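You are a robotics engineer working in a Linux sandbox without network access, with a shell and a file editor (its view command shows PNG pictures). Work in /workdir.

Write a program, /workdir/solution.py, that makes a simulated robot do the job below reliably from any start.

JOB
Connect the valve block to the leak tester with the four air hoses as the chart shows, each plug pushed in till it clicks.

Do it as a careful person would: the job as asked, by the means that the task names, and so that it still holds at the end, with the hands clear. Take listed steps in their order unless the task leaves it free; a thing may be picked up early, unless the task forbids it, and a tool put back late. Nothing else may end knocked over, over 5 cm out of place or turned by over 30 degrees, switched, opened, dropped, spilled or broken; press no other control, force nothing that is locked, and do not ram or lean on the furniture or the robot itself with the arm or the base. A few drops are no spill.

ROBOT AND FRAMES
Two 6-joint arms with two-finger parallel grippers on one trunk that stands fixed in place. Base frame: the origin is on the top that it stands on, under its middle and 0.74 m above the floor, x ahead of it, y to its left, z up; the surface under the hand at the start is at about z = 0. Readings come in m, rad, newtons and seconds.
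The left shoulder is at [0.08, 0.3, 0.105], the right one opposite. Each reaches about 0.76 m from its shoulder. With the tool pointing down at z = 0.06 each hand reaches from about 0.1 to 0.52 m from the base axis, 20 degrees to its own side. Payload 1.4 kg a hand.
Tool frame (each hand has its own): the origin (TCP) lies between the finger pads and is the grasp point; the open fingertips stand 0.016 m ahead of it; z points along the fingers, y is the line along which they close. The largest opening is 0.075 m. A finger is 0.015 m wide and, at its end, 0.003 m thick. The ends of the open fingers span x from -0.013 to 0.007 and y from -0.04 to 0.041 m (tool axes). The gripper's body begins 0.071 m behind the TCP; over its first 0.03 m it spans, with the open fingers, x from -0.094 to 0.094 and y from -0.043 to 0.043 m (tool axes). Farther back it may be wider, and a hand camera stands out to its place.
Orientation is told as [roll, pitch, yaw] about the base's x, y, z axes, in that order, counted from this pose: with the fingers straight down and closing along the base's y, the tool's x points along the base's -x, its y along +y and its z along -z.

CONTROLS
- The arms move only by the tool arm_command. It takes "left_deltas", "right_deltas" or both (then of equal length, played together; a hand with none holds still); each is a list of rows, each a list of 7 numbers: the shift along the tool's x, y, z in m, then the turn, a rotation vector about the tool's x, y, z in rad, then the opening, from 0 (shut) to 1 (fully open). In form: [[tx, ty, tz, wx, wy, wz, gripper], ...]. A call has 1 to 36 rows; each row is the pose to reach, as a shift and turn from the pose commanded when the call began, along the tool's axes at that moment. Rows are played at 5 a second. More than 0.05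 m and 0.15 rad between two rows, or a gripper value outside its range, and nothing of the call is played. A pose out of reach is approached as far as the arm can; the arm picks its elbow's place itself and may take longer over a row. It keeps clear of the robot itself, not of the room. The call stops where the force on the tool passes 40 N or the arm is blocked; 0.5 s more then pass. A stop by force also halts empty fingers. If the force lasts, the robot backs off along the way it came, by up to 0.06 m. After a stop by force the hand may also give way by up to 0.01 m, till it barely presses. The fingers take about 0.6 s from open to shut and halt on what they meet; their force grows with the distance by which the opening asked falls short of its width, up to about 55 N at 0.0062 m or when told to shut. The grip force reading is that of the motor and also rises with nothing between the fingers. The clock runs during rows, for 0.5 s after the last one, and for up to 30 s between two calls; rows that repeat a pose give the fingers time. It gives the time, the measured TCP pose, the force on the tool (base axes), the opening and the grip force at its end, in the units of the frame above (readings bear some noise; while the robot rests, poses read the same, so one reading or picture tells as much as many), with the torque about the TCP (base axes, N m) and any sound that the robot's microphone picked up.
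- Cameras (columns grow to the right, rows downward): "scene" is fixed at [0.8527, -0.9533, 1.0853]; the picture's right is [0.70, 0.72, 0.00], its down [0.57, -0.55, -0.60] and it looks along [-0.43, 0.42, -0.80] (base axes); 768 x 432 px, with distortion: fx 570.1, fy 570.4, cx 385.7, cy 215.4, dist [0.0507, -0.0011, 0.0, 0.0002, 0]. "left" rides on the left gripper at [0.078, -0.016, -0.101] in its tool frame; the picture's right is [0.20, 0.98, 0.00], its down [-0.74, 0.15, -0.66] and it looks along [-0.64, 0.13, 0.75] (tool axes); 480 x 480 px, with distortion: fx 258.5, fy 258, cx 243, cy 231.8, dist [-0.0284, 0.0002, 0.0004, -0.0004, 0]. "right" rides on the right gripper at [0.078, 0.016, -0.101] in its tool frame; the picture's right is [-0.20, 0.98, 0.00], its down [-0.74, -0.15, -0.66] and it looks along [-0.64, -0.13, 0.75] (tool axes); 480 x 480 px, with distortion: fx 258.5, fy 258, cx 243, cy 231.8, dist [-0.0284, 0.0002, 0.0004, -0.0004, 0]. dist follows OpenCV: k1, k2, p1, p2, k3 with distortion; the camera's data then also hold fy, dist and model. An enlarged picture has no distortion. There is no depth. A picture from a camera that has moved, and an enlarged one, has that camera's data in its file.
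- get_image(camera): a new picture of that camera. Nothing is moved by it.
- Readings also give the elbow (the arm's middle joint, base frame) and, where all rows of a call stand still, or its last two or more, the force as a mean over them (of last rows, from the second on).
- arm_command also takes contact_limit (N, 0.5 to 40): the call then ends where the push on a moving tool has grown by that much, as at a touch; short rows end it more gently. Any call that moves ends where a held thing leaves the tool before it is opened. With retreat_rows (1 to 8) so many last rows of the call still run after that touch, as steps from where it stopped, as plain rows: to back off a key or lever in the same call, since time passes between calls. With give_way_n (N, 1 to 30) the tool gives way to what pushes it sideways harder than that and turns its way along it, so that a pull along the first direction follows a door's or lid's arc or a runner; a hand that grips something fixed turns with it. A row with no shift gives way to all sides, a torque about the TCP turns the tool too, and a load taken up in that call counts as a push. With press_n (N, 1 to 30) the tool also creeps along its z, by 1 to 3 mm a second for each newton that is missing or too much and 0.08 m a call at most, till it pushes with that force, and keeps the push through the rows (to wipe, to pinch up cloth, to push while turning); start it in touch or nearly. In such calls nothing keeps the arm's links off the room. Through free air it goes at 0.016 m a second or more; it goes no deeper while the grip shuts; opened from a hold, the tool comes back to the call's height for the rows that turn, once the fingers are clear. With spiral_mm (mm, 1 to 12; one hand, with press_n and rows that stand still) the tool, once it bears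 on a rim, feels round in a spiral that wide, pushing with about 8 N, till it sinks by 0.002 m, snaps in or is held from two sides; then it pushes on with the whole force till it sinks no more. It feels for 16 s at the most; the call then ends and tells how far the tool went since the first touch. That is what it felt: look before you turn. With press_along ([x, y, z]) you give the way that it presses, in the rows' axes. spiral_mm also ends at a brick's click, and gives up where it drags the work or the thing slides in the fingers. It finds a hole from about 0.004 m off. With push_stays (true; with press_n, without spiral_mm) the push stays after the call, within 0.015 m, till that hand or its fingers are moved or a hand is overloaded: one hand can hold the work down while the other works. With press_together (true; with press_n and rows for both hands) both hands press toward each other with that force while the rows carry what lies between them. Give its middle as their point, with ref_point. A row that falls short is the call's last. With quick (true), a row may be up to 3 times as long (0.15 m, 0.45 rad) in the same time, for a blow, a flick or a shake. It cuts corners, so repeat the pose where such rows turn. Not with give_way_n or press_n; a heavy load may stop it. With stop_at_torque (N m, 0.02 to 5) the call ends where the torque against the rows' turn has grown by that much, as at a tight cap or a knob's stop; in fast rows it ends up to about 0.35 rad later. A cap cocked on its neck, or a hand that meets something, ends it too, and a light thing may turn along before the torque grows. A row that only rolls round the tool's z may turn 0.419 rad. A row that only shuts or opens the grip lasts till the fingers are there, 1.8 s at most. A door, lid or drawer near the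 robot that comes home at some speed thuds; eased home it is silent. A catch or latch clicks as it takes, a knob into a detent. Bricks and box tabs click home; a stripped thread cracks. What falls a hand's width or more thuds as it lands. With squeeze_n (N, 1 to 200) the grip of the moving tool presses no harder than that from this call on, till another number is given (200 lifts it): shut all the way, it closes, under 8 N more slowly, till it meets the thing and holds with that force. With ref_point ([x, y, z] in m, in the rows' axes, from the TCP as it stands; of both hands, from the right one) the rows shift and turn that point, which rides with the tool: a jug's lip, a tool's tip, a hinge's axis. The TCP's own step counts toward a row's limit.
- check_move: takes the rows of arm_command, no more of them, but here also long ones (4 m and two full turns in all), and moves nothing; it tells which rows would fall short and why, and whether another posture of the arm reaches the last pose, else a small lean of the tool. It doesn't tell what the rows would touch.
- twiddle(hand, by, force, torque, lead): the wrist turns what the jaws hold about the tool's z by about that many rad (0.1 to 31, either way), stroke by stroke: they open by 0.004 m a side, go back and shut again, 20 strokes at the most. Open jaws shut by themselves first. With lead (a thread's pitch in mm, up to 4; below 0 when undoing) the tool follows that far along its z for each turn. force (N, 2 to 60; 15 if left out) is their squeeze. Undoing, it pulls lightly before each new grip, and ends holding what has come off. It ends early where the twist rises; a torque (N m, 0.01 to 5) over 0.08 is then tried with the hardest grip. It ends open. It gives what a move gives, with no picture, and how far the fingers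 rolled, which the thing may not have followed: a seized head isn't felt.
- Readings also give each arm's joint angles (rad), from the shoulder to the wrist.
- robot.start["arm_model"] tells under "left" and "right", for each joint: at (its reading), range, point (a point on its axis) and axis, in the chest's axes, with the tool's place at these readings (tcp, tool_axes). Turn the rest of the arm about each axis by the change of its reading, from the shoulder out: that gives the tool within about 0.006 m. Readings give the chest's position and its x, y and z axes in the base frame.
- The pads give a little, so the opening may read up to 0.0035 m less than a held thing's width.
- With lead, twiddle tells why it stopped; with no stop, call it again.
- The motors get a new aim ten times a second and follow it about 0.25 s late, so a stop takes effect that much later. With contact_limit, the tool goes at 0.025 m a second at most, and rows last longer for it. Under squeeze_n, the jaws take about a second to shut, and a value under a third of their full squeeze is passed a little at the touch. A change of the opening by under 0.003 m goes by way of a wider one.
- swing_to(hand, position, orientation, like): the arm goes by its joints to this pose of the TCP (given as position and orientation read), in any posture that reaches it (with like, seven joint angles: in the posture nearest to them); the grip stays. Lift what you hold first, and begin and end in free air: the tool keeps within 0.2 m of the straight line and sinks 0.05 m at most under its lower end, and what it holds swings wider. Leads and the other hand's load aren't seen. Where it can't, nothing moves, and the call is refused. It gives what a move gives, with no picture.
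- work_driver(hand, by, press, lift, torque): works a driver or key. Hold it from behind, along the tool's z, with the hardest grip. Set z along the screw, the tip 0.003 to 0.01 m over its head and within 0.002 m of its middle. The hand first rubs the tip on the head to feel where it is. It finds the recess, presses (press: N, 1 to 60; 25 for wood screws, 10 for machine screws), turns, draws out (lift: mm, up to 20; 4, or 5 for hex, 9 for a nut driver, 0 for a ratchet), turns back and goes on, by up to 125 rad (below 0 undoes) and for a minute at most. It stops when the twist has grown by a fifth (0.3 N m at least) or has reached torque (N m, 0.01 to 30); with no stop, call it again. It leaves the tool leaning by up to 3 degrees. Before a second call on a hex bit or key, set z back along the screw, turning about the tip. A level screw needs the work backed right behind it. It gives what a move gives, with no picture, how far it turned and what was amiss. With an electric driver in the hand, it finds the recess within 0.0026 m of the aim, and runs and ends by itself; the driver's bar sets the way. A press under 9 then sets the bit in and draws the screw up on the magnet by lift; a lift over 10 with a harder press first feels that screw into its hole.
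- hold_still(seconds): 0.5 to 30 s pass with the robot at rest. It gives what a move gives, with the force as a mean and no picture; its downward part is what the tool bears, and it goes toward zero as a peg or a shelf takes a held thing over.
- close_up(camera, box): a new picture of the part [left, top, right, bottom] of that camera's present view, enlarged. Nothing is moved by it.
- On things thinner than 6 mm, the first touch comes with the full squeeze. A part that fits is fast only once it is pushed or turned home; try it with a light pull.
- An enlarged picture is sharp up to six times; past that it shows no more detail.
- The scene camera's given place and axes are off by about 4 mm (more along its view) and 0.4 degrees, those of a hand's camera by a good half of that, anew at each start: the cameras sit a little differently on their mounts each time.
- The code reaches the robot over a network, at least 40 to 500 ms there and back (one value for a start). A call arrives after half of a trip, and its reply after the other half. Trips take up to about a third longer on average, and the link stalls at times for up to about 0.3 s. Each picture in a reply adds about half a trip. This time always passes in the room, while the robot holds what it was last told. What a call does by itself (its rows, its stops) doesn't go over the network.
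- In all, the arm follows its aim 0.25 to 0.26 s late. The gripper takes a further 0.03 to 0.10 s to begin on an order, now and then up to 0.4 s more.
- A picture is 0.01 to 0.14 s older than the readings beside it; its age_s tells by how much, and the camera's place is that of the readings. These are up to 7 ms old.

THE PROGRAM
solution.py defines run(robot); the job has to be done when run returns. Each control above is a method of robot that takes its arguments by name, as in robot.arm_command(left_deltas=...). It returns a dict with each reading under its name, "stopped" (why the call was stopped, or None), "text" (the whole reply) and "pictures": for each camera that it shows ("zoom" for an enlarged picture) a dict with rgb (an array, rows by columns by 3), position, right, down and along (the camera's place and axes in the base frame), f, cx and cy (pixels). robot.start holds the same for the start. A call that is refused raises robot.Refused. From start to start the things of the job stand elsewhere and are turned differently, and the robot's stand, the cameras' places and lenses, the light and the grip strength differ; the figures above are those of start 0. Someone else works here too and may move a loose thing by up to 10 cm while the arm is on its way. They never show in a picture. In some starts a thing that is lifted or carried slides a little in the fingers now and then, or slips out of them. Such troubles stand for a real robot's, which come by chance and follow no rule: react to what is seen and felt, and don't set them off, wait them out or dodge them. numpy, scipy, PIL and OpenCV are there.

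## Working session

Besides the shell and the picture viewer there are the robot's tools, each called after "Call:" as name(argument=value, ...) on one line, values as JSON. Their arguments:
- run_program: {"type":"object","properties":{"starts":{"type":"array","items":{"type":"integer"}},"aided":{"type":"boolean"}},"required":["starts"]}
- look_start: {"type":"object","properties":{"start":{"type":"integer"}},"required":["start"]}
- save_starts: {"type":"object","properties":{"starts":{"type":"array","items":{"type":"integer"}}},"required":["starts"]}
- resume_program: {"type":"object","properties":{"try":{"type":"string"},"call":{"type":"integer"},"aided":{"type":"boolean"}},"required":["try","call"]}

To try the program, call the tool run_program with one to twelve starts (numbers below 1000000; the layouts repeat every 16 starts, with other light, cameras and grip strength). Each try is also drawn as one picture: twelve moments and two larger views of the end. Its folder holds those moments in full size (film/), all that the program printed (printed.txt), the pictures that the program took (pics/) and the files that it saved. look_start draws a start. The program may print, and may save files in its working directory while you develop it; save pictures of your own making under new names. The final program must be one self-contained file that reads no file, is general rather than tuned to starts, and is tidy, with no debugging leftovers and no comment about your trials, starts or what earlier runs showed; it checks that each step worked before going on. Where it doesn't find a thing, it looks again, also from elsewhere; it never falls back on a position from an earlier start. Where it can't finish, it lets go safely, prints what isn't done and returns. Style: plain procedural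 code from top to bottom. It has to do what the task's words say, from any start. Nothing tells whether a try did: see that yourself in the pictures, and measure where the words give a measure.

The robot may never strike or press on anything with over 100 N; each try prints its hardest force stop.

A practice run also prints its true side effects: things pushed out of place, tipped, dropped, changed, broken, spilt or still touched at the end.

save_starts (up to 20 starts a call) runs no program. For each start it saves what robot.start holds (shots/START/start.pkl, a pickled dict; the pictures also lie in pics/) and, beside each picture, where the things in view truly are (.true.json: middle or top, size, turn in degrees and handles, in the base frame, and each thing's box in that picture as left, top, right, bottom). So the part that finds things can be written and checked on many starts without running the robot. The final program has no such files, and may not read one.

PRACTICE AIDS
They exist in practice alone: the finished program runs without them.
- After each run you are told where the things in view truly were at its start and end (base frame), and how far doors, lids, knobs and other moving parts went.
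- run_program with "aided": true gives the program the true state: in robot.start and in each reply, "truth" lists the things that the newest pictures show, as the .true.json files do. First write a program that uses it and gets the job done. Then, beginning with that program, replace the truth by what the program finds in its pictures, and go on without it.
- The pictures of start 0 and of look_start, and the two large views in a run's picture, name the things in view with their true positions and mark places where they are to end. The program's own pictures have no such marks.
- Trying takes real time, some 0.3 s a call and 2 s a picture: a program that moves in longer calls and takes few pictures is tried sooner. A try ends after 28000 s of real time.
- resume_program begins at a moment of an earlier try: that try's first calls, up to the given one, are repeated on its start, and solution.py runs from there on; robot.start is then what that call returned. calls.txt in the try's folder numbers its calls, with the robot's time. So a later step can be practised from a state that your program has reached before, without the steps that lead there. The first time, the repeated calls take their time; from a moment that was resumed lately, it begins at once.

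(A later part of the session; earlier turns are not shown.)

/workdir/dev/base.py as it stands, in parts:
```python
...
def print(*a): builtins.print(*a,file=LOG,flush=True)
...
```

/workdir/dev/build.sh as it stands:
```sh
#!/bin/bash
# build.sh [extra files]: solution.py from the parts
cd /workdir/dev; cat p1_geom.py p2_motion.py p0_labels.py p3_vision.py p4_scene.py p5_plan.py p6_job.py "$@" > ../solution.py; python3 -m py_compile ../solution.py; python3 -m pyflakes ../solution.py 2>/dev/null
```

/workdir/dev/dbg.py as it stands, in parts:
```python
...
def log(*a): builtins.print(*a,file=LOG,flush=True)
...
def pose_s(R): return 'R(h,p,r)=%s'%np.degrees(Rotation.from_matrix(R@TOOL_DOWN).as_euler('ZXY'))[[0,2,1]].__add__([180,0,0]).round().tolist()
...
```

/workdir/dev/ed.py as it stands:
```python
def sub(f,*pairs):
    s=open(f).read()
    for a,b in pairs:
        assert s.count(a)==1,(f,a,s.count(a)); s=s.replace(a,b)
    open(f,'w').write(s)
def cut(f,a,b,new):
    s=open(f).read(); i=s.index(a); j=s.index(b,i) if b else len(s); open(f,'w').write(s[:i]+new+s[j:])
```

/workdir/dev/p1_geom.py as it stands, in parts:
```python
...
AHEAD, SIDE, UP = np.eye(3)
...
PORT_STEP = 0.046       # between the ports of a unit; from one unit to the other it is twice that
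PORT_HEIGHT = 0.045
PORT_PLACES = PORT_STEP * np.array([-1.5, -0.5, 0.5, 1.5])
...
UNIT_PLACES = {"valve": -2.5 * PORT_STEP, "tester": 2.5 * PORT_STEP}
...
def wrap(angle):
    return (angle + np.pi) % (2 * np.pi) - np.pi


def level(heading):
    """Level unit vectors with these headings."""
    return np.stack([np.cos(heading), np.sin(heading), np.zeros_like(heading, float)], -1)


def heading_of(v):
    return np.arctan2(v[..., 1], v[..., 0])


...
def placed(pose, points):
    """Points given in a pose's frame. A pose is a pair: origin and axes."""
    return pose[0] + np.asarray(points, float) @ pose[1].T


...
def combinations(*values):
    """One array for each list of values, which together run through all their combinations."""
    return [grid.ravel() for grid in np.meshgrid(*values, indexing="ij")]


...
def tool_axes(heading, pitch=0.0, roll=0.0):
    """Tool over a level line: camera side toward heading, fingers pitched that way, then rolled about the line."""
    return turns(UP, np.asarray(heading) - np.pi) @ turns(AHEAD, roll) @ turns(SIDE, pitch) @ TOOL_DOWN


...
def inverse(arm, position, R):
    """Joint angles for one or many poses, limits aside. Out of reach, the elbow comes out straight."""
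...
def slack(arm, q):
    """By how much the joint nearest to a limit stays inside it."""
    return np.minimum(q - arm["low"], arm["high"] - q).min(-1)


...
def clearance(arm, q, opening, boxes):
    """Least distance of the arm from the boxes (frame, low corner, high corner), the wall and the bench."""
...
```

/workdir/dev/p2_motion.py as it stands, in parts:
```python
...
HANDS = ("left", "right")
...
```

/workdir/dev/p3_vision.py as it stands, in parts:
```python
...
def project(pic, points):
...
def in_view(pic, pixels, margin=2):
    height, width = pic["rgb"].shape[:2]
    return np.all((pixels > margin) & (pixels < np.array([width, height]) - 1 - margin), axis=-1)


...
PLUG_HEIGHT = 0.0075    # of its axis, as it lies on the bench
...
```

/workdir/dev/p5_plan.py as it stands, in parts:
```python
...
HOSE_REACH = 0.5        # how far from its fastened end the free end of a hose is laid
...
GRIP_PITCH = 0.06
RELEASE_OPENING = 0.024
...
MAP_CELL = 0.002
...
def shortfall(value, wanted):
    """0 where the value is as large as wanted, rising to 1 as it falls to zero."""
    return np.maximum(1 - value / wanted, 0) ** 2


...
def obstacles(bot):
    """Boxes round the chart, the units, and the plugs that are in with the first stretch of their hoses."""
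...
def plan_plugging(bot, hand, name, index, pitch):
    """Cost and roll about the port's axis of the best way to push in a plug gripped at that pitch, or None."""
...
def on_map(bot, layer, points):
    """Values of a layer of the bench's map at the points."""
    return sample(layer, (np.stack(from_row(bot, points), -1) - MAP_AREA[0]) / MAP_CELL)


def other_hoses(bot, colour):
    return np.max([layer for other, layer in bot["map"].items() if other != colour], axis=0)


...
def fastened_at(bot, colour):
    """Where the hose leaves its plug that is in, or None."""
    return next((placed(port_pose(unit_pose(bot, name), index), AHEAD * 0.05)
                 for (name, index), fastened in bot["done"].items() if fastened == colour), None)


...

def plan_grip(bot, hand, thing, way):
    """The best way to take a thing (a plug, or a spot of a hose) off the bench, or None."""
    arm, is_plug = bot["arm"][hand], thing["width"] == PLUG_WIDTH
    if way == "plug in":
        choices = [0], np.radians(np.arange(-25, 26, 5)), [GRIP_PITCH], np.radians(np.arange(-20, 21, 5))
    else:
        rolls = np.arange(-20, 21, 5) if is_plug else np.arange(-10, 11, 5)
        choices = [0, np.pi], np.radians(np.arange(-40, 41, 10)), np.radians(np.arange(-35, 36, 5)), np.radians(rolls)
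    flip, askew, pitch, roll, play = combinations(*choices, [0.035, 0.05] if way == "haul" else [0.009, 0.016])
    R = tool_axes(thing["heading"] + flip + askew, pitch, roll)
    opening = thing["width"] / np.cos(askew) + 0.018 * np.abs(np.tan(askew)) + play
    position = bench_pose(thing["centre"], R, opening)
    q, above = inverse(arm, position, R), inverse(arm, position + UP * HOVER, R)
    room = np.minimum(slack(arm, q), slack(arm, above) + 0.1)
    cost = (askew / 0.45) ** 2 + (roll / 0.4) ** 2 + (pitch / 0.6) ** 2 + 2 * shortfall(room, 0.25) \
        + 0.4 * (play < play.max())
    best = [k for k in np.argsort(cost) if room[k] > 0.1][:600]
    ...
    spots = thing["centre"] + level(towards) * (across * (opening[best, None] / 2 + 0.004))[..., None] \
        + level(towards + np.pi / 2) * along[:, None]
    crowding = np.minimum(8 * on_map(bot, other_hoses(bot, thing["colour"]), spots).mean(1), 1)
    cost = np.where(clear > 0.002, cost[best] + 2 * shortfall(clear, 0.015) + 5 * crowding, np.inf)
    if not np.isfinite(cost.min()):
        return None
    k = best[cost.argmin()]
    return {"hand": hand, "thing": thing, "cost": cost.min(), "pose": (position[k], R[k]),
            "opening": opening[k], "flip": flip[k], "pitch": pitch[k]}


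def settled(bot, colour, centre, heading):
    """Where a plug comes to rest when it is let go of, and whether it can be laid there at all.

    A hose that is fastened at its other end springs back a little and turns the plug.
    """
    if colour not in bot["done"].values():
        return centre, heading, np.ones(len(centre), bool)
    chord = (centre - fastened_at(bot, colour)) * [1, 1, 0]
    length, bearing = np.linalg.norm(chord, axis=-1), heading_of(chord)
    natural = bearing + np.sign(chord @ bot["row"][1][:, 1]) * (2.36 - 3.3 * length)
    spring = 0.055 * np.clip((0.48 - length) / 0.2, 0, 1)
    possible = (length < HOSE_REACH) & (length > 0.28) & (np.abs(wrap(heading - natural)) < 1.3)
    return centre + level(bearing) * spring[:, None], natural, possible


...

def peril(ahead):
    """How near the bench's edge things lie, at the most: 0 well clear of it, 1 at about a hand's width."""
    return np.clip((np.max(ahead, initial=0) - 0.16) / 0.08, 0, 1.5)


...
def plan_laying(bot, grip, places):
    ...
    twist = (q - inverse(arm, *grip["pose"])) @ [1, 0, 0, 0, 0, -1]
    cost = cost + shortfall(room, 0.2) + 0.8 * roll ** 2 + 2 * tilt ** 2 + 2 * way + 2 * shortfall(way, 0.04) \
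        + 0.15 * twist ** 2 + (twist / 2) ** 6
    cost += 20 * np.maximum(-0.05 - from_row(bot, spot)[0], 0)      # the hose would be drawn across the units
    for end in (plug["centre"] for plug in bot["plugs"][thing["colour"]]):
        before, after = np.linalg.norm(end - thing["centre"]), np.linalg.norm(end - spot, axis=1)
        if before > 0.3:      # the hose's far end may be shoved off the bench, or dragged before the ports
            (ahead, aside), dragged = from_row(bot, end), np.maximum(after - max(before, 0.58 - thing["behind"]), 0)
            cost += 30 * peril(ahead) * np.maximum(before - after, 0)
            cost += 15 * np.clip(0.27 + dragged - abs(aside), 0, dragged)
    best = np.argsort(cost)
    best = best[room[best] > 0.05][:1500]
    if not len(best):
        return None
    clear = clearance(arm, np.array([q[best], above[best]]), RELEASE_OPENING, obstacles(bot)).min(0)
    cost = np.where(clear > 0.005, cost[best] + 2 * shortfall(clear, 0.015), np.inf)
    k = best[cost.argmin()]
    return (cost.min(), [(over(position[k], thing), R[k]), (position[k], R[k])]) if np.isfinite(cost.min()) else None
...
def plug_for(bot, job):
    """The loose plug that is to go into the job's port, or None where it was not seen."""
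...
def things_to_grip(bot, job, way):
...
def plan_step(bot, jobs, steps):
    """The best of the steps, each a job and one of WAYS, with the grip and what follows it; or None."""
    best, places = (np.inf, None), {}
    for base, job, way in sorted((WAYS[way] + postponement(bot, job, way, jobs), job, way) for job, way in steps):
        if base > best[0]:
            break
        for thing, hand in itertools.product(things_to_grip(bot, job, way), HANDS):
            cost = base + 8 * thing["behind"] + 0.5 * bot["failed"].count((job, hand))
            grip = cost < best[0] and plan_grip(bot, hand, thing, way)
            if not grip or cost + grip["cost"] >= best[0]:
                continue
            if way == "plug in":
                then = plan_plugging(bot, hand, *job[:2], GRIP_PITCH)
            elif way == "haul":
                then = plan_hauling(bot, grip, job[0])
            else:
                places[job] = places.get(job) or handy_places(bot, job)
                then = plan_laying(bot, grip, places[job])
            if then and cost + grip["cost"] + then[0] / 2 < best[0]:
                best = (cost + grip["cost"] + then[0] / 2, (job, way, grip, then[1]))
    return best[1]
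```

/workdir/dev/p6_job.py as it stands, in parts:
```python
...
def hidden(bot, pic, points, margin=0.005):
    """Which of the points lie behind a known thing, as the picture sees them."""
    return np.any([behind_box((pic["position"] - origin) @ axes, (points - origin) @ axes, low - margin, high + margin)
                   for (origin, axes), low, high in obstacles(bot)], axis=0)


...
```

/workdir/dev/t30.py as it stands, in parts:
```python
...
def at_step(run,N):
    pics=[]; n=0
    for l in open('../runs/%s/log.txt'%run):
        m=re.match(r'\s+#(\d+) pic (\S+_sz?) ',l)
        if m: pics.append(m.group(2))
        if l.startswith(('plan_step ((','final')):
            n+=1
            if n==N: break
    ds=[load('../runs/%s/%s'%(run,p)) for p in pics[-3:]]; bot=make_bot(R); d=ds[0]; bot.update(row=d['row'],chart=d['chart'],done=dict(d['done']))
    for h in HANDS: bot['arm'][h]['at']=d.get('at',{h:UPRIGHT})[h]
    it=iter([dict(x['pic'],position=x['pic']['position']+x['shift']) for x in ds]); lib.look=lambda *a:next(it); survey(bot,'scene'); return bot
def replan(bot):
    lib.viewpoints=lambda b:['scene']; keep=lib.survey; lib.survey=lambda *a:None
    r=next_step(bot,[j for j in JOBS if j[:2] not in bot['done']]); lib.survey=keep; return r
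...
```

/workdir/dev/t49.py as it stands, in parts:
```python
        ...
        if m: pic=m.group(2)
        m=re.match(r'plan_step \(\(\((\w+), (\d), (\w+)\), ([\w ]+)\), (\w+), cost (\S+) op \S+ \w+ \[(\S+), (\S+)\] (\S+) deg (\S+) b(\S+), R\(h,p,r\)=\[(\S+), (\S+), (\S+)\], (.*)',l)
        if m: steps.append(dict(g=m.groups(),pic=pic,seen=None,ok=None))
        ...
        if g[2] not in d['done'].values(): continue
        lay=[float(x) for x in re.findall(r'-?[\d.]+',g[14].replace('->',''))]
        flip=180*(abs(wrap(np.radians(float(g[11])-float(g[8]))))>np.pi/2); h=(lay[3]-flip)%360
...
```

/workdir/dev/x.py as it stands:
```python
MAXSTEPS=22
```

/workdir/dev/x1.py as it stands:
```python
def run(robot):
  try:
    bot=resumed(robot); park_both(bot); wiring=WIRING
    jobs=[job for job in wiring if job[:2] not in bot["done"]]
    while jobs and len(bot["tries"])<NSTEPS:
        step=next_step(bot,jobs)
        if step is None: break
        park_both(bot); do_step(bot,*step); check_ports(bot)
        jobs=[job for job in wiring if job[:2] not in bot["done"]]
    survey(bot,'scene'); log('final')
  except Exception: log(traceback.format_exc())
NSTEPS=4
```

```bash
cd /workdir/dev && mkdir -p old/c9 && cp p*.py old/c9/ && cat > fix4.py <<'EOF'
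from ed import *
cut('p5_plan.py','def settled(','def peril(','''def strain(bot, colour, centre, heading):
    """By how much a hose that is fastened at its other end would turn a plug laid so; nan where it cannot lie."""
    if colour not in bot["done"].values():
        return np.zeros(len(centre))
    chord = (centre - fastened_at(bot, colour)) * [1, 1, 0]
    length = np.linalg.norm(chord, axis=-1)
    angle = wrap(heading_of(chord) + np.sign(chord @ bot["row"][1][:, 1]) * (2.36 - 3.3 * length) - heading)
    return np.where((length < HOSE_REACH) & (length > 0.28) & (np.abs(angle) < 1.3), angle, np.nan)


def handy_places(bot, job):
    """Centres and headings at which to lay a plug so that it can be taken for the job, and how awkward each is."""
    name, index, colour = job
    x, y, heading = combinations(np.arange(-0.04, 0.24, 0.02), np.arange(-0.36, 0.47, 0.015),
                                 np.radians(np.arange(0, 360, 20)))
    centre = placed(bot["row"], np.c_[x, y, 0 * x + PLUG_HEIGHT - PORT_HEIGHT])
    angle = strain(bot, colour, centre, heading)
    x, y, heading, centre, angle = (values[np.isfinite(angle)] for values in (x, y, heading, centre, angle))
    cost, boxes = np.full(len(x), np.inf), obstacles(bot)
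    for hand in HANDS:
        arm, plugging = bot["arm"][hand], plan_plugging(bot, hand, name, index, GRIP_PITCH)
        for roll, askew in itertools.product((0, -0.2, 0.2), (0, -0.25, 0.25)) if plugging else ():
            q = inverse(arm, centre + UP * 0.009, tool_axes(heading + 0.3 * angle + askew, GRIP_PITCH, roll))
            fits = slack(arm, q) > 0.1
            clear = clearance(arm, q[fits], RELEASE_OPENING, boxes)
            awkward = plugging[0] + (roll / 0.4) ** 2 + (askew / 0.3) ** 2 + 2 * shortfall(slack(arm, q[fits]), 0.35) \\
                + 3 * shortfall(clear, 0.025)
            cost[fits] = np.minimum(cost[fits], np.where(clear > 0, awkward, np.inf))
    scene, round_it = bot["robot"].start["pictures"]["scene"], centre + level(np.arange(4) * np.pi / 2)[:, None] * 0.025
    cost += 2 * np.mean(hidden(bot, scene, round_it) | ~in_view(scene, project(scene, round_it)), axis=0)
    free = cv2.distanceTransform((other_hoses(bot, colour) < 0.3).astype(np.uint8), cv2.DIST_L2, 3) * MAP_CELL
    axis = centre[:, None] + level(heading)[:, None] * np.linspace(-0.025, 0.025, 6)[:, None]
    from_ports = np.hypot(np.maximum(x, 0), np.maximum(np.abs(y) - 4 * PORT_STEP, 0))
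    cost += 5 * shortfall(on_map(bot, free, axis).min(1), 0.035) + 0.15 * angle ** 2 + 3 * shortfall(from_ports, 0.12)
    if bot["done"]:
        legs = [UNIT_PLACES[name] + PORT_PLACES[index] for name, index in bot["done"]]
        cost += 4 * shortfall(np.abs(y - np.clip(y, min(legs), max(legs))), 0.08)
    return [values[np.isfinite(cost)] for values in (centre, heading, cost)]


''')
sub('p5_plan.py',('''def plan_grip(bot, hand, thing, way):
    """The best way to take a thing (a plug, or a spot of a hose) off the bench, or None."""
''','''def plan_grip(bot, hand, thing, way, flip):
    """The best way to take a thing (a plug, or a spot of a hose) off the bench, or None.

    flip is the heading of the hand's camera side, counted from that of the thing.
    """
'''),
('choices = [0], np.radians(np.arange(-25','choices = np.radians(np.arange(-25'),
('choices = [0, np.pi], np.radians(np.arange(-40','choices = np.radians(np.arange(-40'),
('    flip, askew, pitch, roll, play = comb','    askew, pitch, roll, play = comb'),
('"flip": flip[k]','"flip": flip'),
('''        for thing, hand in itertools.product(things_to_grip(bot, job, way), HANDS):
''','''        flips = [0] if way == "plug in" else [0, np.pi]
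        for thing, hand, flip in itertools.product(things_to_grip(bot, job, way), HANDS, flips):
'''),
('plan_grip(bot, hand, thing, way)\n            if not','plan_grip(bot, hand, thing, way, flip)\n            if not'))
EOF
python3 fix4.py; ./build.sh dbg.py res.py x1.py; cat > t50.py <<'EOF'
from t30 import *
import subprocess
# replan every move step of the runs, with the history of that run; print old and new
for run in sys.argv[1:]:
    run,*only=run.split(':'); steps=[]; cam=None
    for l in open('../runs/%s/log.txt'%run):
        l=l.replace("'","")
        if l.startswith('survey'): cam=l.split()[1]
        m=re.match(r'plan_step \(\(\((\w+), (\d), (\w+)\), ([\w ]+)\), (\w+), cost (\S+) op \S+ \w+ \[(\S+), (\S+)\] (\S+) deg (\S+) b(\S+), R\(h,p,r\)=\[(\S+), (\S+), (\S+)\], (.*)',l)
        if m: steps.append(dict(g=m.groups(),cam=cam,ok=None))
        if l.startswith('do_step') and steps: steps[-1]['ok']='True' in l
    tries=[];moved=None
    for n,s_ in enumerate(steps,1):
        g=s_['g']; job=(g[0],int(g[1]),g[2])
        if s_['cam']=='scene' and (str(n) in only if only else g[3]!='plug in'):
            bot=at_step(run,n); bot.update(tries=list(tries),moved=moved); t=time.time(); r=replan(bot)
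            lay=[float(x) for x in re.findall(r'-?[\d.]+',g[14].replace('->',''))]
            old='%s%d %s %s %s (%s,%s,%d) b%s'%(g[0][0],int(g[1])+1,g[2][0],g[3][-4:],g[4][0],g[6][:-2],g[7][:-2],float(g[8])%360,g[10][2:])
            if len(lay)>3: old+='>(%.0f,%.0f,%.0f)'%(lay[0],lay[1],(lay[3]-180*(abs(wrap(np.radians(float(g[11])-float(g[8]))))>np.pi/2))%360)
            if r:
                th=r[2]['thing']; new='%s%d %s %s %s b%02d'%(r[0][0][0],r[0][1]+1,r[0][2][0],r[1][-4:],r[2]['hand'][0],th['behind']*100)
                if r[0]!=job: new+=' (%.0f,%.0f,%.0f)'%(*th['centre'][:2]*1000,np.degrees(th['heading'])%360)
                if r[1]!='plug in': new+='>(%.0f,%.0f,%.0f)'%(*r[3][-1][0][:2]*1000,(pose_s(r[3][-1][1])[0]-np.degrees(r[2]['flip']))%360)
            else: new=None
            print(run[-2:],n,old,'|',new,'%.0fs'%(time.time()-t),flush=True)
        tries.append((job,g[3]))
        if s_['ok']: moved=None if g[3]=='plug in' else job
EOF
(python3 t50.py 020_start44:1:3:8 020_start49 020_start50 020_start52 020_start53 020_start54 > /tmp/a.txt &  python3 t50.py 020_start55 020_start58 020_start61 020_start56:1:2:3:4:5:6:7:8:9 020_start63:1:2:3:4:5:6 020_start59:1:2:3:4 > /tmp/b.txt; wait); cat /tmp/a.txt /tmp/b.txt
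```

```text
44 1 t1 r plug l (512,-66,75) b00>(302,28,340) | t1 r plug l b00>(282,13,340) 5s
44 3 t2 g plug l (429,124,290) b00>(275,-29,240) | t2 g plug l b00>(275,-29,240) 1s
44 8 t2 g plug r (281,-0,294) b00>(480,-240,220) | t2 g plug r b00>(323,-626,240) 2s
49 1 t1 r plug r (533,-100,83) b00>(276,79,140) | t1 r plug r b00>(512,-237,80) 5s
49 9 t2 g plug l (403,37,146) b00>(276,25,160) | t2 g plug l b00>(275,54,140) 2s
50 2 t2 g plug l (430,133,119) b00>(291,38,140) | t2 g plug l b00>(290,38,120) 1s
50 5 t1 r plug l (546,64,90) b00>(314,47,80) | t1 r plug l b00>(290,39,120) 1s
50 10 t3 b plug l (492,-48,115) b00>(308,-4,120) | t3 b plug l b00>(308,-4,140) 2s
50 13 t3 b plug r (370,-24,139) b00>(306,-2,140) | t3 b plug r b00>(306,-2,140) 4s
52 1 t1 r plug l (572,-38,90) b00>(299,42,340) | t1 r plug l b00>(320,-15,340) 9s
52 2 v2 r plug r (579,-647,272) b00>(398,-630,240) | v2 r plug r b00>(397,-615,240) 16s
52 3 t1 r hose r (573,-178,90) b12>(369,4,140) | t1 r hose r b12>(555,-339,100) 11s
52 4 t1 r plug l (576,-62,90) b00>(273,74,140) | t1 r plug l b00>(451,-163,100) 7s
52 5 t1 r hose r (579,-181,84) b12>(369,4,140) | t1 r hose r b12>(555,-339,100) 10s
52 13 t3 b plug l (416,34,96) b00>(336,11,120) | t3 b plug l b00>(336,11,120) 3s
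52 15 t3 b plug l (440,33,90) b00>(336,11,120) | t3 b plug l b00>(336,11,120) 3s
52 17 t3 b hose l (447,-5,90) b04>(358,-26,120) | t3 b hose l b04>(358,-26,120) 5s
52 18 t3 b plug l (458,33,92) b00>(336,11,120) | t3 b plug l b00>(336,11,120) 3s
52 26 t3 b plug r (306,8,105) b00>(330,14,120) | t3 b plug r b00>(330,14,120) 3s
52 49 v3 y plug r (344,-746,270) b00>(377,-646,240) | v3 y plug r b00>(376,-647,240) 9s
53 1 t1 r plug l (563,-62,92) b00>(288,35,340) | v4 g g in r b00 (460,-622,268) 5s
53 3 t1 r plug l (309,76,77) b00>(265,48,100) | t1 r plug l b00>(266,34,120) 1s
53 6 t2 g plug l (432,57,143) b00>(267,-10,160) | t2 g plug l b00>(266,65,140) 1s
53 11 v1 b plug r (331,-501,276) b00>(366,-582,240) | v1 b plug r b00>(386,-567,240) 1s
54 1 t1 r hose r (573,-192,93) b10>(345,-3,140) | t1 r hose r b10>(365,-74,140) 10s
54 9 t2 g plug l (409,-24,114) b00>(267,36,140) | t2 g plug l b00>(267,51,140) 1s
55 1 t1 r plug l (597,7,86) b00>(280,172,0) | t1 r plug l b00>(297,52,0) 4s
55 2 v2 r hose r (462,-260,306) b06>(443,-398,260) | v2 r hose r b06>(443,-398,260) 5s
55 4 t2 g plug l (440,146,113) b00>(273,21,120) | t2 g plug l b00>(314,64,120) 1s
58 2 t2 g plug l (462,139,97) b00>(278,6,140) | t2 g plug l b00>(275,78,120) 1s
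58 4 t1 r hose r (600,-124,83) b06>(323,50,140) | t1 r hose r b06>(401,-485,100) 12s
58 6 v3 y plug r (563,-579,298) b00>(392,-623,240) | t1 r g in r b00 (310,76,114) 0s
61 1 t1 r hose r (584,-161,93) b10>(352,26,140) | t1 r hose r b10>(445,-179,120) 21s
61 4 t1 r plug l (312,96,111) b00>(274,-10,100) | t1 r plug l b00>(275,33,120) 4s
61 5 t1 r hose l (364,-6,114) b12>(370,-85,140) | t1 r hose r b12>(532,-308,100) 8s
61 8 v3 y plug r (445,-608,285) b00>(415,-579,260) | v3 y plug r b00>(415,-579,240) 2s
61 10 t2 g plug l (472,-77,62) b00>(277,5,340) | t2 g plug l b00>(277,35,340) 7s
61 12 t2 g plug r (264,94,45) b00>(273,24,100) | t2 g plug l b00>(275,33,120) 3s
61 13 t2 g hose r (269,34,91) b04>(294,-14,120) | t2 g hose l b04>(309,51,140) 7s
61 14 t2 g plug l (276,59,88) b00>(278,22,140) | t2 g plug l b00>(275,94,140) 2s
56 1 t1 r hose r (556,-196,83) b08>(353,-42,140) | t1 r hose r b08>(519,-363,100) 9s
56 2 t1 r g in r (319,23,129) b00 | t1 r g in r b00 0s
56 3 v2 r hose r (438,-591,275) b06>(352,-593,220) | v2 r hose r b06>(355,-609,240) 2s
56 4 v2 r g in r (335,-632,225) b00 | v2 r g in r b00 0s
56 5 v2 r hose r (414,-576,208) b10>(383,-638,200) | v2 r hose r b10>(383,-638,200) 2s
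56 6 v2 r g in r (318,-702,218) b00 | v2 r g in r b00 0s
56 7 v4 g g in r (324,-626,225) b00 | v4 g g in r b00 0s
56 8 t2 g plug l (513,-73,71) b00>(289,79,80) | t2 g plug l b00>(287,28,120) 1s
56 9 t2 g g in r (286,58,119) b00 | t2 g g in r b00 0s
63 1 v4 g g in r (505,-621,259) b00 | v4 g g in r b00 0s
63 2 v4 g plug r (517,-625,261) b00>(322,-629,220) | v4 g plug r b00>(458,-612,240) 4s
63 3 t2 g plug l (536,-59,86) b00>(290,87,340) | v4 g g in r b00 (315,-619,231) 2s
63 4 v2 r hose r (531,-471,294) b26>(476,-477,220) | t2 g plug l b00 (294,169,62)>(288,102,340) 7s
63 5 t1 r g in r (519,-114,88) b00 | t1 r g in r b00 0s
63 6 t1 r g in r (529,-114,86) b00 | t1 r g in r b00 2s
59 1 t1 r plug l (582,102,82) b00>(279,103,340) | v4 g g in r b00 (486,-570,261) 2s
59 2 v4 g g in r (486,-549,290) b00 | v4 g g in r b00 1s
59 3 t2 g plug l (511,45,55) b00>(278,105,120) | t2 g plug l b00>(318,60,120) 1s
59 4 t2 g g in r (280,112,124) b00 | t2 g g in r b00 2s
```

```bash
cd /workdir/dev && ./st.sh 020_start63 020_start59 020_start56 | cut -c1-130; python3 top.py 020_start63 1 2 3 4 5 6 7 8 9 10 11 12
```

```text
== 020_start63
 1 v4 g in r c0.59 (505,-622,259) b00 [249 3 -15]>-7 g!0.0 FAIL t=65 =30
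 2 v4 g plug r c0.77 (517,-625,261) b00 [251 10 -15]>322,-629,220,10,0 g OK t=107 =51
 3 t2 g plug l c1.36 (536,-59,86) b00 [256 25 -15]>290,87,160,11,0 g OK t=147 =70
 4 v2 r hose r c0.25 (531,-472,294) b26 [114 -15 5]>476,-477,40,-1,18 g OK t=187 =89
 5 t1 r in r c0.56 (519,-115,88) b00 [93 3 15]>14 g!0.0 FAIL t=214 =107
 6 t1 r in r c0.73 (529,-114,86) b00 [91 3 15]>14 g P OK t=271 =155
 7 v2 r in r c0.24 (391,-723,238) b00 [233 3 -10]>-12 g P OK t=322 =198
 8 t2 g plug l c0.02 (296,191,51) b00 [51 0 0]>288,101,140,0,0 g OK t=354 =218
 9 t3 b in l c0.24 (476,22,75) b00 [70 3 10]>-37 g P OK t=416 =268
10 v1 b in r c0.47 (409,-657,259) b00 [244 3 -5]>-14 g P OK t=467 =316
11 t2 g hose l c0.01 (270,146,90) b04 [91 0 0]>321,73,140,0,0 g OK t=504 =339
12 t2 g in r c0.97 (282,86,184) b00 [169 3 15]>17 g P OK t=556 =384
13 v4 g hose r c0.01 (397,-367,234) b12 [235 0 0]>381,-537,240,0,0 g OK t=586 =405
-14 v4 g hose r c0.53 (476,-459,219) b20 [219 -5 0]>474,-497,220,-5,-18 g OK t=635 =437
-15 v4 g hose r c0.55 (503,-459,222) b22 [222 -5 -5]>469,-469,220,-5,-18 g OK t=686 =468
-16 v4 g hose r c0.36 (417,-484,165) b12 [165 0 0]>437,-541,200,0,-18 g OK t=738 =498
--18 v4 g in r c6.51 (358,-383,171) b00 [156 3 -20]>-7 g noplug FAIL t=794 =533
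19 v4 g plug r c0.35 (364,-362,43) b00 [233 5 5]>440,-630,120,-24,-18 g OK t=832 =556
20 v4 g in r c1.18 (471,-466,88) b00 [88 3 5]>-7 g P OK t=889 =605
21 v3 y plug r c0.07 (397,-617,283) b00 [103 -5 5]>377,-590,60,-5,0 g OK t=924 =625
22 v3 y in r c0.18 (368,-585,257) b00 [247 3 -0]>-12 g P OK t=973 =667
23 t4 y plug r c0.26 (363,-29,94) b00 [274 -0 -10]>322,15,320,0,0 g OK t=1012 =688
== 020_start59
 1 t1 r plug l c0.46 (582,102,82) b00 [262 5 -15]>279,103,160,5,18 g OK t=61 =35
 2 v4 g in r c1.38 (486,-550,290) b00 [266 3 0]>-10 g P OK t=108 =75
 3 t2 g plug l c0.21 (511,45,55) b00 [56 0 10]>278,105,120,0,0 g OK t=142 =99
 4 t2 g in r c5.35 (281,112,124) b00 [134 3 10]>14 g P OK t=194 =145
 5 t3 b in l c0.35 (434,-20,79) b00 [69 3 10]>-37 g P OK t=242 =191
 6 v1 b in r c0.54 (337,-666,257) b00 [242 3 5]>-12 g P OK t=285 =232
 7 v3 y in r c1.86 (363,-748,266) b00 [241 3 -10]>-12 g P OK t=331 =276
 8 t4 y in r c1.68 (360,-94,126) b00 [116 3 -5]>17 g P OK t=374 =319
 9 t1 r in r c1.15 (488,-121,77) b00 [92 3 10]>10 g g nolabel P OK t=435 =378
-10 v2 r plug r c2.02 (374,-249,296) b00 [136 5 -5]>316,-601,80,5,0 nosight FAIL t=466 =396
-11 v2 r plug r c2.01 (382,-253,292) b00 [102 15 -10]>314,-602,60,15,0 nosight FAIL t=498 =414
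-12 v2 r hose r c0.64 (585,-275,13) b04 [193 -25 0]>389,-568,100,-25,0 g OK t=590 =473
-13 v2 r in r c2.15 (386,-257,129) b00 [144 3 -10]>-12 nosight FAIL t=621 =491
-14 v2 r plug r c1.35 (619,-365,347) b00 [167 -35 0]>397,-655,100,-35,0 g!0.0045 FAIL t=701 =546
-15 v2 r hose r c0.61 (592,-346,-29) b31 [151 -25 5]>530,-386,60,-11,18 g OK t=896 =686
-16 v2 r in r c1.46 (384,-253,129) b00 [144 3 -10]>-12 nosight FAIL t=933 =704
-17 v2 r plug r c1.11 (619,-387,334) b00 [154 -35 5]>318,-640,80,-35,0 g!0.0041 FAIL t=987 =738
--19 v2 r hose r c0.67 (590,-350,-44) b31 [135 -25 5]>529,-387,60,-11,18 g!0.0034 FAIL t=1170 =875
--21 v2 r hose r c0.66 (591,-349,-42) b31 [137 -25 5]>529,-387,60,-11,18 g OK t=1365 =1016
---24 v2 r hose r c0.65 (589,-355,-44) b31 [135 -25 5]>529,-388,60,-11,18 g OK t=1575 =1156
---27 v2 r hose r c0.72 (594,-352,-45) b31 [134 -25 10]>545,-387,60,-11,36 g OK t=1789 =1297
----31 v2 r in r c5.08 (457,-313,167) b00 [167 3 0]>-12 nosight FAIL t=1868 =1343
== 020_start56
 1 t1 r hose r c0.34 (556,-196,83) b08 [84 20 0]>353,-42,140,-9,0 g OK t=70 =35
 2 t1 r in r c0.06 (320,23,129) b00 [129 3 5]>7 g P OK t=122 =79
 3 v2 r hose r c0.76 (439,-591,275) b06 [86 -5 5]>352,-593,40,-5,0 g OK t=154 =99
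 4 v2 r in r c4.93 (335,-632,225) b00 [225 3 0]>-12 g!0.0 FAIL t=178 =117
 5 v2 r hose r c0.03 (414,-577,208) b10 [209 -5 0]>383,-638,200,-5,-18 g OK t=205 =137
 6 v2 r in r c0.06 (319,-703,218) b00 [218 3 -5]>-12 g nolabel P OK t=258 =188
 7 v4 g in r c0.01 (324,-627,225) b00 [225 3 0]>-12 g P OK t=303 =232
 8 t2 g plug l c0.79 (513,-73,71) b00 [251 20 -15]>289,79,260,20,0 g OK t=336 =256
 9 t2 g in r c0.24 (286,58,119) b00 [130 3 0]>14 g P OK t=383 =301
10 t3 b plug r c2.77 (694,-408,294) b00 [294 30 -20]>341,-12,320,30,0 nosight FAIL t=400 =311
11 t3 b plug r c2.05 (687,-402,294) b00 [294 30 -20]>341,-12,320,30,0 nosight FAIL t=418 =321
12 t3 b hose r c0.72 (615,-340,31) b12 [212 -25 -10]>210,40,160,-25,0 nosight FAIL t=437 =333
13 t3 b plug r c1.93 (685,-396,294) b00 [294 30 -20]>341,-12,320,30,0 nosight FAIL t=456 =343
14 t3 b hose r c0.72 (612,-342,30) b12 [211 -25 -10]>210,40,160,-25,0 g OK t=492 =364
15 v3 y in r c0.19 (377,-622,261) b00 [251 3 0]>-12 g nolabel P OK t=553 =421
16 t4 y in l c0.10 (374,15,101) b00 [96 3 5]>-35 g {heard: thud]} P OK t=620 =482
17 v1 b plug r c2.09 (380,-266,300) b00 [140 10 -5]>291,10,140,10,0 g OK t=672 =519
18 v1 b hose r c0.24 (411,-82,335) b31 [326 10 0]>496,-238,260,-4,-18 g OK t=724 =553
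19 v1 b plug r c1.31 (369,-281,279) b00 [99 10 -5]>443,-532,60,10,0 g {heard: thud, stopped in row 6 (right han} OK t=751 =573
20 v1 b plug r c1.59 (352,-300,272) b00 [102 5 -15]>443,-531,60,5,0 g OK t=784 =594
21 v1 b plug r c0.58 (588,-407,349) b00 [169 -25 0]>404,-588,220,-25,0 g OK t=820 =618
22 v4 g plug r c2.03 (330,-336,180) b00 [190 10 5]>309,-616,200,10,-0 g!0.0001 FAIL t=942 =718
```

View /workdir/view/a.png

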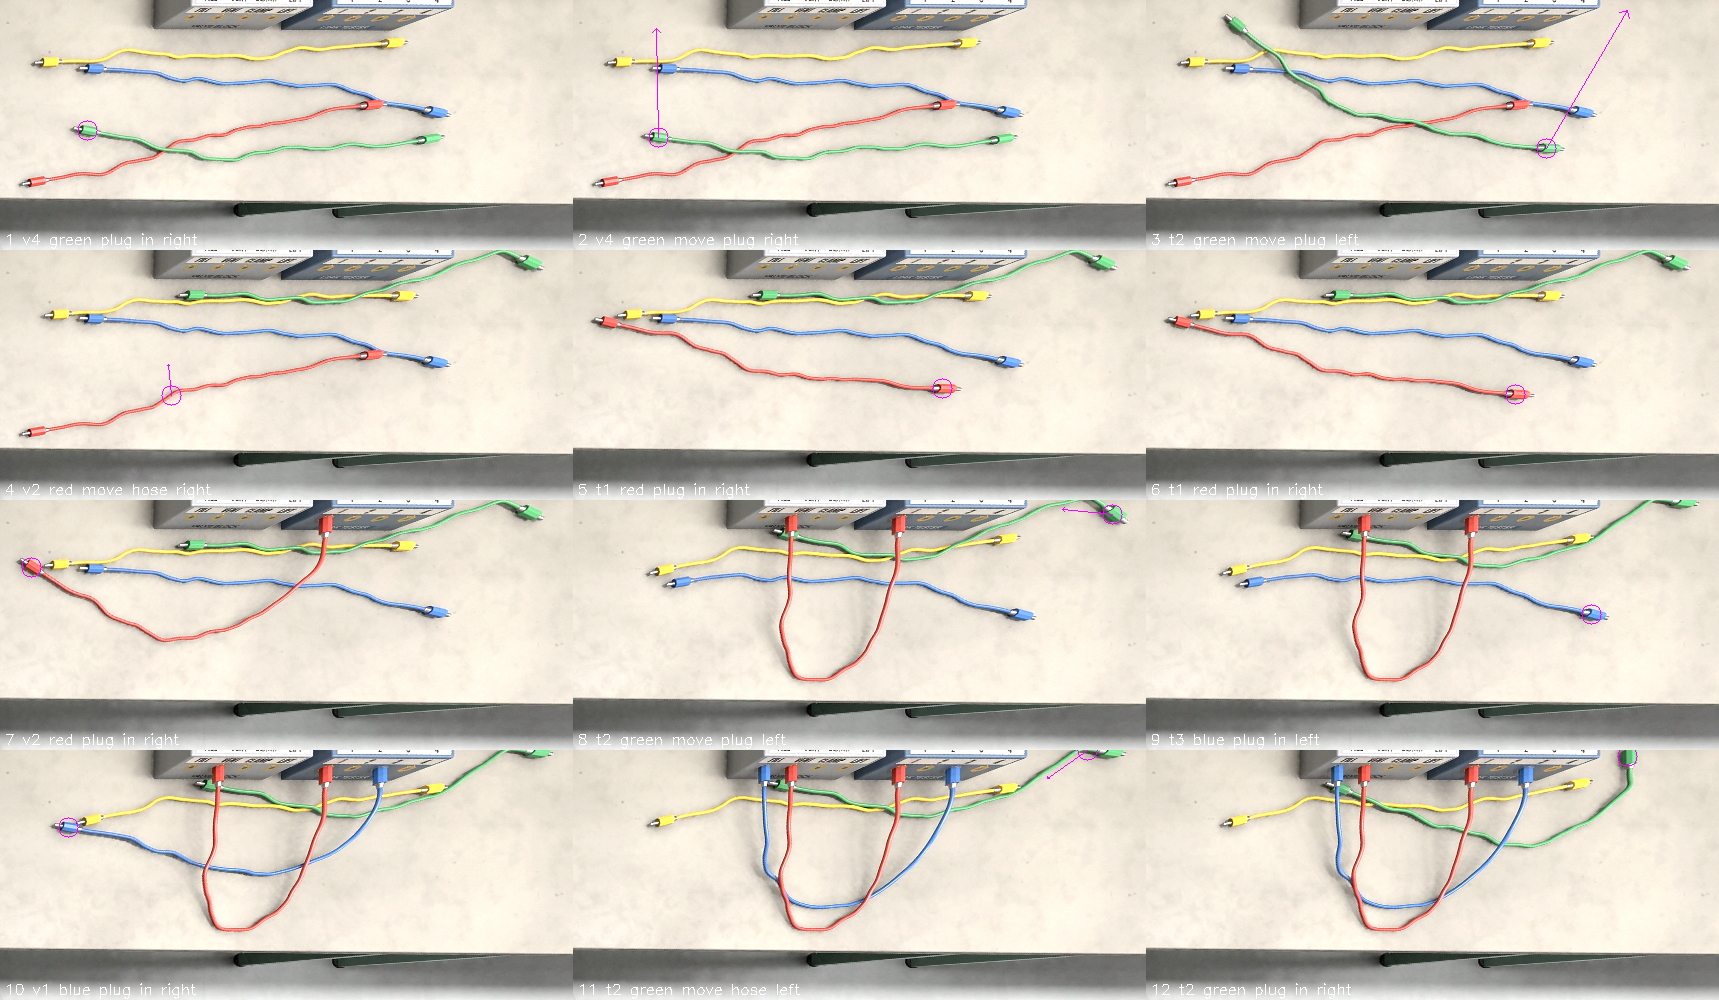

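```bash
cd /workdir/dev && cat > fix5.py <<'EOF'
from ed import *
sub('p5_plan.py',('cost += 15 * np.clip(0.27','cost += 4 * np.clip(0.27'),
('''    if bot["done"]:
        legs =''','''    cost += 15 * np.maximum(x - 0.12, 0)      # nearer the bench's edge
    if bot["done"]:
        legs ='''))
EOF
python3 fix5.py; ./build.sh dbg.py x.py; (python3 t50.py 020_start44:1 020_start49:1 020_start52:1:2:3:4  020_start54:1 020_start55:1:2 > /tmp/a.txt &  python3 t50.py  020_start58:4 020_start61:1:5 020_start56:1 020_start63:2:3:4 020_start59:1:2 > /tmp/b.txt; wait); cat /tmp/a.txt /tmp/b.txt
```

```text
44 1 t1 r plug l (512,-66,75) b00>(302,28,340) | t1 r plug l b00>(282,13,340) 3s
49 1 t1 r plug r (533,-100,83) b00>(276,79,140) | t1 r plug r b00>(429,-463,80) 3s
52 1 t1 r plug l (572,-38,90) b00>(299,42,340) | t1 r plug l b00>(300,-0,340) 6s
52 2 v2 r plug r (579,-647,272) b00>(398,-630,240) | v2 r plug r b00>(397,-630,240) 8s
52 3 t1 r hose r (573,-178,90) b12>(369,4,140) | t1 r hose r b12>(415,-444,100) 9s
52 4 t1 r plug l (576,-62,90) b00>(273,74,140) | t1 r plug l b00>(273,59,140) 4s
54 1 t1 r hose r (573,-192,93) b10>(345,-3,140) | t1 r hose r b10>(345,-3,140) 10s
55 1 t1 r plug l (597,7,86) b00>(280,172,0) | t1 r plug l b00>(277,51,340) 3s
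55 2 v2 r hose r (462,-260,306) b06>(443,-398,260) | v2 r hose r b06>(443,-398,260) 3s
58 4 t1 r hose r (600,-124,83) b06>(323,50,140) | t1 r hose r b06>(401,-485,100) 8s
61 1 t1 r hose r (584,-161,93) b10>(352,26,140) | t1 r hose r b10>(352,26,140) 14s
61 5 t1 r hose l (364,-6,114) b12>(370,-85,140) | t1 r g in r b00 6s
56 1 t1 r hose r (556,-196,83) b08>(353,-42,140) | t1 r hose r b08>(407,-527,80) 8s
63 2 v4 g plug r (517,-625,261) b00>(322,-629,220) | v4 g plug r b00>(322,-614,220) 6s
63 3 t2 g plug l (536,-59,86) b00>(290,87,340) | v4 g g in r b00 (315,-619,231) 3s
63 4 v2 r hose r (531,-471,294) b26>(476,-477,220) | t2 g plug l b00 (294,169,62)>(288,102,340) 8s
59 1 t1 r plug l (582,102,82) b00>(279,103,340) | v4 g g in r b00 (486,-570,261) 2s
59 2 v4 g g in r (486,-549,290) b00 | v4 g g in r b00 1s
```

```bash
cd /workdir/dev && cat > fix6.py <<'EOF'
from ed import *
sub('p5_plan.py',('cost += 30 * peril(ahead) * np.maximum(before - after, 0)','cost += (8 + 25 * peril(ahead)) * np.maximum(before - after, 0)'))
EOF
python3 fix6.py; ./build.sh dbg.py x.py; (python3 t50.py 020_start44:1 020_start49:1 020_start52:1:2:3:4  020_start54:1 020_start55:1:2 > /tmp/a.txt &  python3 t50.py  020_start58:4 020_start61:1:5 020_start56:1 020_start63:2 > /tmp/b.txt; wait); cat /tmp/a.txt /tmp/b.txt
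```

```text
44 1 t1 r plug l (512,-66,75) b00>(302,28,340) | t1 r plug l b00>(282,13,340) 2s
49 1 t1 r plug r (533,-100,83) b00>(276,79,140) | t1 r plug r b00>(276,79,140) 4s
52 1 t1 r plug l (572,-38,90) b00>(299,42,340) | t1 r plug l b00>(300,-0,340) 5s
52 2 v2 r plug r (579,-647,272) b00>(398,-630,240) | v2 r plug r b00>(397,-630,240) 10s
52 3 t1 r hose r (573,-178,90) b12>(369,4,140) | t1 r hose r b12>(369,4,140) 11s
52 4 t1 r plug l (576,-62,90) b00>(273,74,140) | t1 r plug l b00>(273,59,140) 3s
54 1 t1 r hose r (573,-192,93) b10>(345,-3,140) | t1 r hose r b10>(345,-3,140) 8s
55 1 t1 r plug l (597,7,86) b00>(280,172,0) | t1 r plug l b00>(277,51,340) 3s
55 2 v2 r hose r (462,-260,306) b06>(443,-398,260) | v2 r hose r b06>(443,-398,260) 3s
58 4 t1 r hose r (600,-124,83) b06>(323,50,140) | t1 r hose r b06>(321,21,140) 8s
61 1 t1 r hose r (584,-161,93) b10>(352,26,140) | t1 r hose r b10>(352,26,140) 13s
61 5 t1 r hose l (364,-6,114) b12>(370,-85,140) | t1 r g in r b00 5s
56 1 t1 r hose r (556,-196,83) b08>(353,-42,140) | t1 r hose r b08>(353,-42,140) 7s
63 2 v4 g plug r (517,-625,261) b00>(322,-629,220) | v4 g plug r b00>(322,-614,220) 4s
```

```bash
cd /workdir/dev && cp p5_plan.py old/c9/p5_before_loose_strain.py && cat > fix7.py <<'EOF'
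from ed import *
cut('p5_plan.py','def strain(','def handy_places(','''def strain(bot, job, centre, heading):
    """By how much the hose tends to turn the job's plug if that is laid so; nan where it cannot lie so."""
    own, anchor = plug_for(bot, job), fastened_at(bot, job[2])
    if anchor is None:
        ends = [plug["centre"] for plug in bot["plugs"][job[2]] if plug is not own]
        angle = wrap(heading_of(centre - ends[0]) - heading) if ends else 0 * heading
        return np.where(np.abs(angle) < 1.3, angle, np.nan)
    chord = (centre - anchor) * [1, 1, 0]
    length = np.linalg.norm(chord, axis=-1)
    angle = wrap(heading_of(chord) + np.sign(chord @ bot["row"][1][:, 1]) * (2.36 - 3.3 * length) - heading)
    return np.where((length < HOSE_REACH) & (length > 0.28) & (np.abs(angle) < 1.3), angle, np.nan)


''')
sub('p5_plan.py',('strain(bot, colour, centre, heading)','strain(bot, job, centre, heading)'))
EOF
python3 fix7.py; ./build.sh dbg.py x.py; (python3 t50.py 020_start44:1 020_start49:1 020_start52:1:2:3:4  020_start54:1 020_start55:1:2 019_start43:1 019_start46:1 > /tmp/a.txt &  python3 t50.py  020_start58:4 020_start61:1:10 020_start56:1 020_start63:2:4 019_start40:1:2 018_start37:1 018_start38:1 018_start39:1 > /tmp/b.txt; wait); cat /tmp/a.txt /tmp/b.txt
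```

```text
44 1 t1 r plug l (512,-66,75) b00>(302,28,340) | t1 r plug l b00>(279,44,140) 2s
49 1 t1 r plug r (533,-100,83) b00>(276,79,140) | t1 r plug r b00>(276,24,140) 3s
52 1 t1 r plug l (572,-38,90) b00>(299,42,340) | t1 r plug l b00>(273,29,140) 3s
52 2 v2 r plug r (579,-647,272) b00>(398,-630,240) | v2 r plug r b00>(397,-630,240) 5s
52 3 t1 r hose r (573,-178,90) b12>(369,4,140) | t1 r hose r b12>(387,-24,140) 9s
52 4 t1 r plug l (576,-62,90) b00>(273,74,140) | t1 r plug l b00>(273,59,160) 4s
54 1 t1 r hose r (573,-192,93) b10>(345,-3,140) | t1 r hose r b10>(345,-44,140) 8s
55 1 t1 r plug l (597,7,86) b00>(280,172,0) | t1 r plug l b00>(291,69,140) 2s
55 2 v2 r hose r (462,-260,306) b06>(443,-398,260) | v2 r hose r b06>(443,-398,260) 4s
43 1 t1 r plug l (557,93,84) b00>(256,163,0) | v4 g g in r b00 (466,-574,263) 2s
46 1 v4 g g in r (518,-565,272) b00 | v4 g g in r b00 0s
58 4 t1 r hose r (600,-124,83) b06>(323,50,140) | t1 r hose r b06>(323,-6,140) 6s
61 1 t1 r hose r (584,-161,93) b10>(352,26,140) | t1 r hose r b10>(352,26,140) 8s
61 10 t2 g plug l (472,-77,62) b00>(277,5,340) | v4 g g in r b00 (358,-674,268) 2s
56 1 t1 r hose r (556,-196,83) b08>(353,-42,140) | t1 r hose r b08>(351,-29,140) 6s
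63 2 v4 g plug r (517,-625,261) b00>(322,-629,220) | v4 g plug r b00>(322,-614,220) 3s
63 4 v2 r hose r (531,-471,294) b26>(476,-477,220) | t2 g plug l b00 (294,169,62)>(288,116,140) 6s
40 1 t1 r plug r (565,-111,73) b00>(282,80,140) | t1 r plug r b00>(282,40,140) 4s
40 2 v4 g g in r (426,-641,270) b00 | t1 r g in r b00 (284,78,126) 0s
37 1 v2 r hose r (585,-528,286) b16>(477,-515,240) | v4 g g in r b00 (469,-628,268) 2s
38 1 t1 r plug r (588,-85,88) b00>(286,89,140) | t1 r plug r b00>(286,33,140) 2s
39 1 t1 r plug l (594,-1,86) b00>(276,161,0) | t1 r plug l b00>(287,58,140) 2s
```

```bash
cd /workdir/dev && echo "MAXSTEPS=30" > x.py && ./build.sh dbg.py x.py && mkdir -p old/c10 && cp p*.py old/c10/
```

```text
(no output)
```

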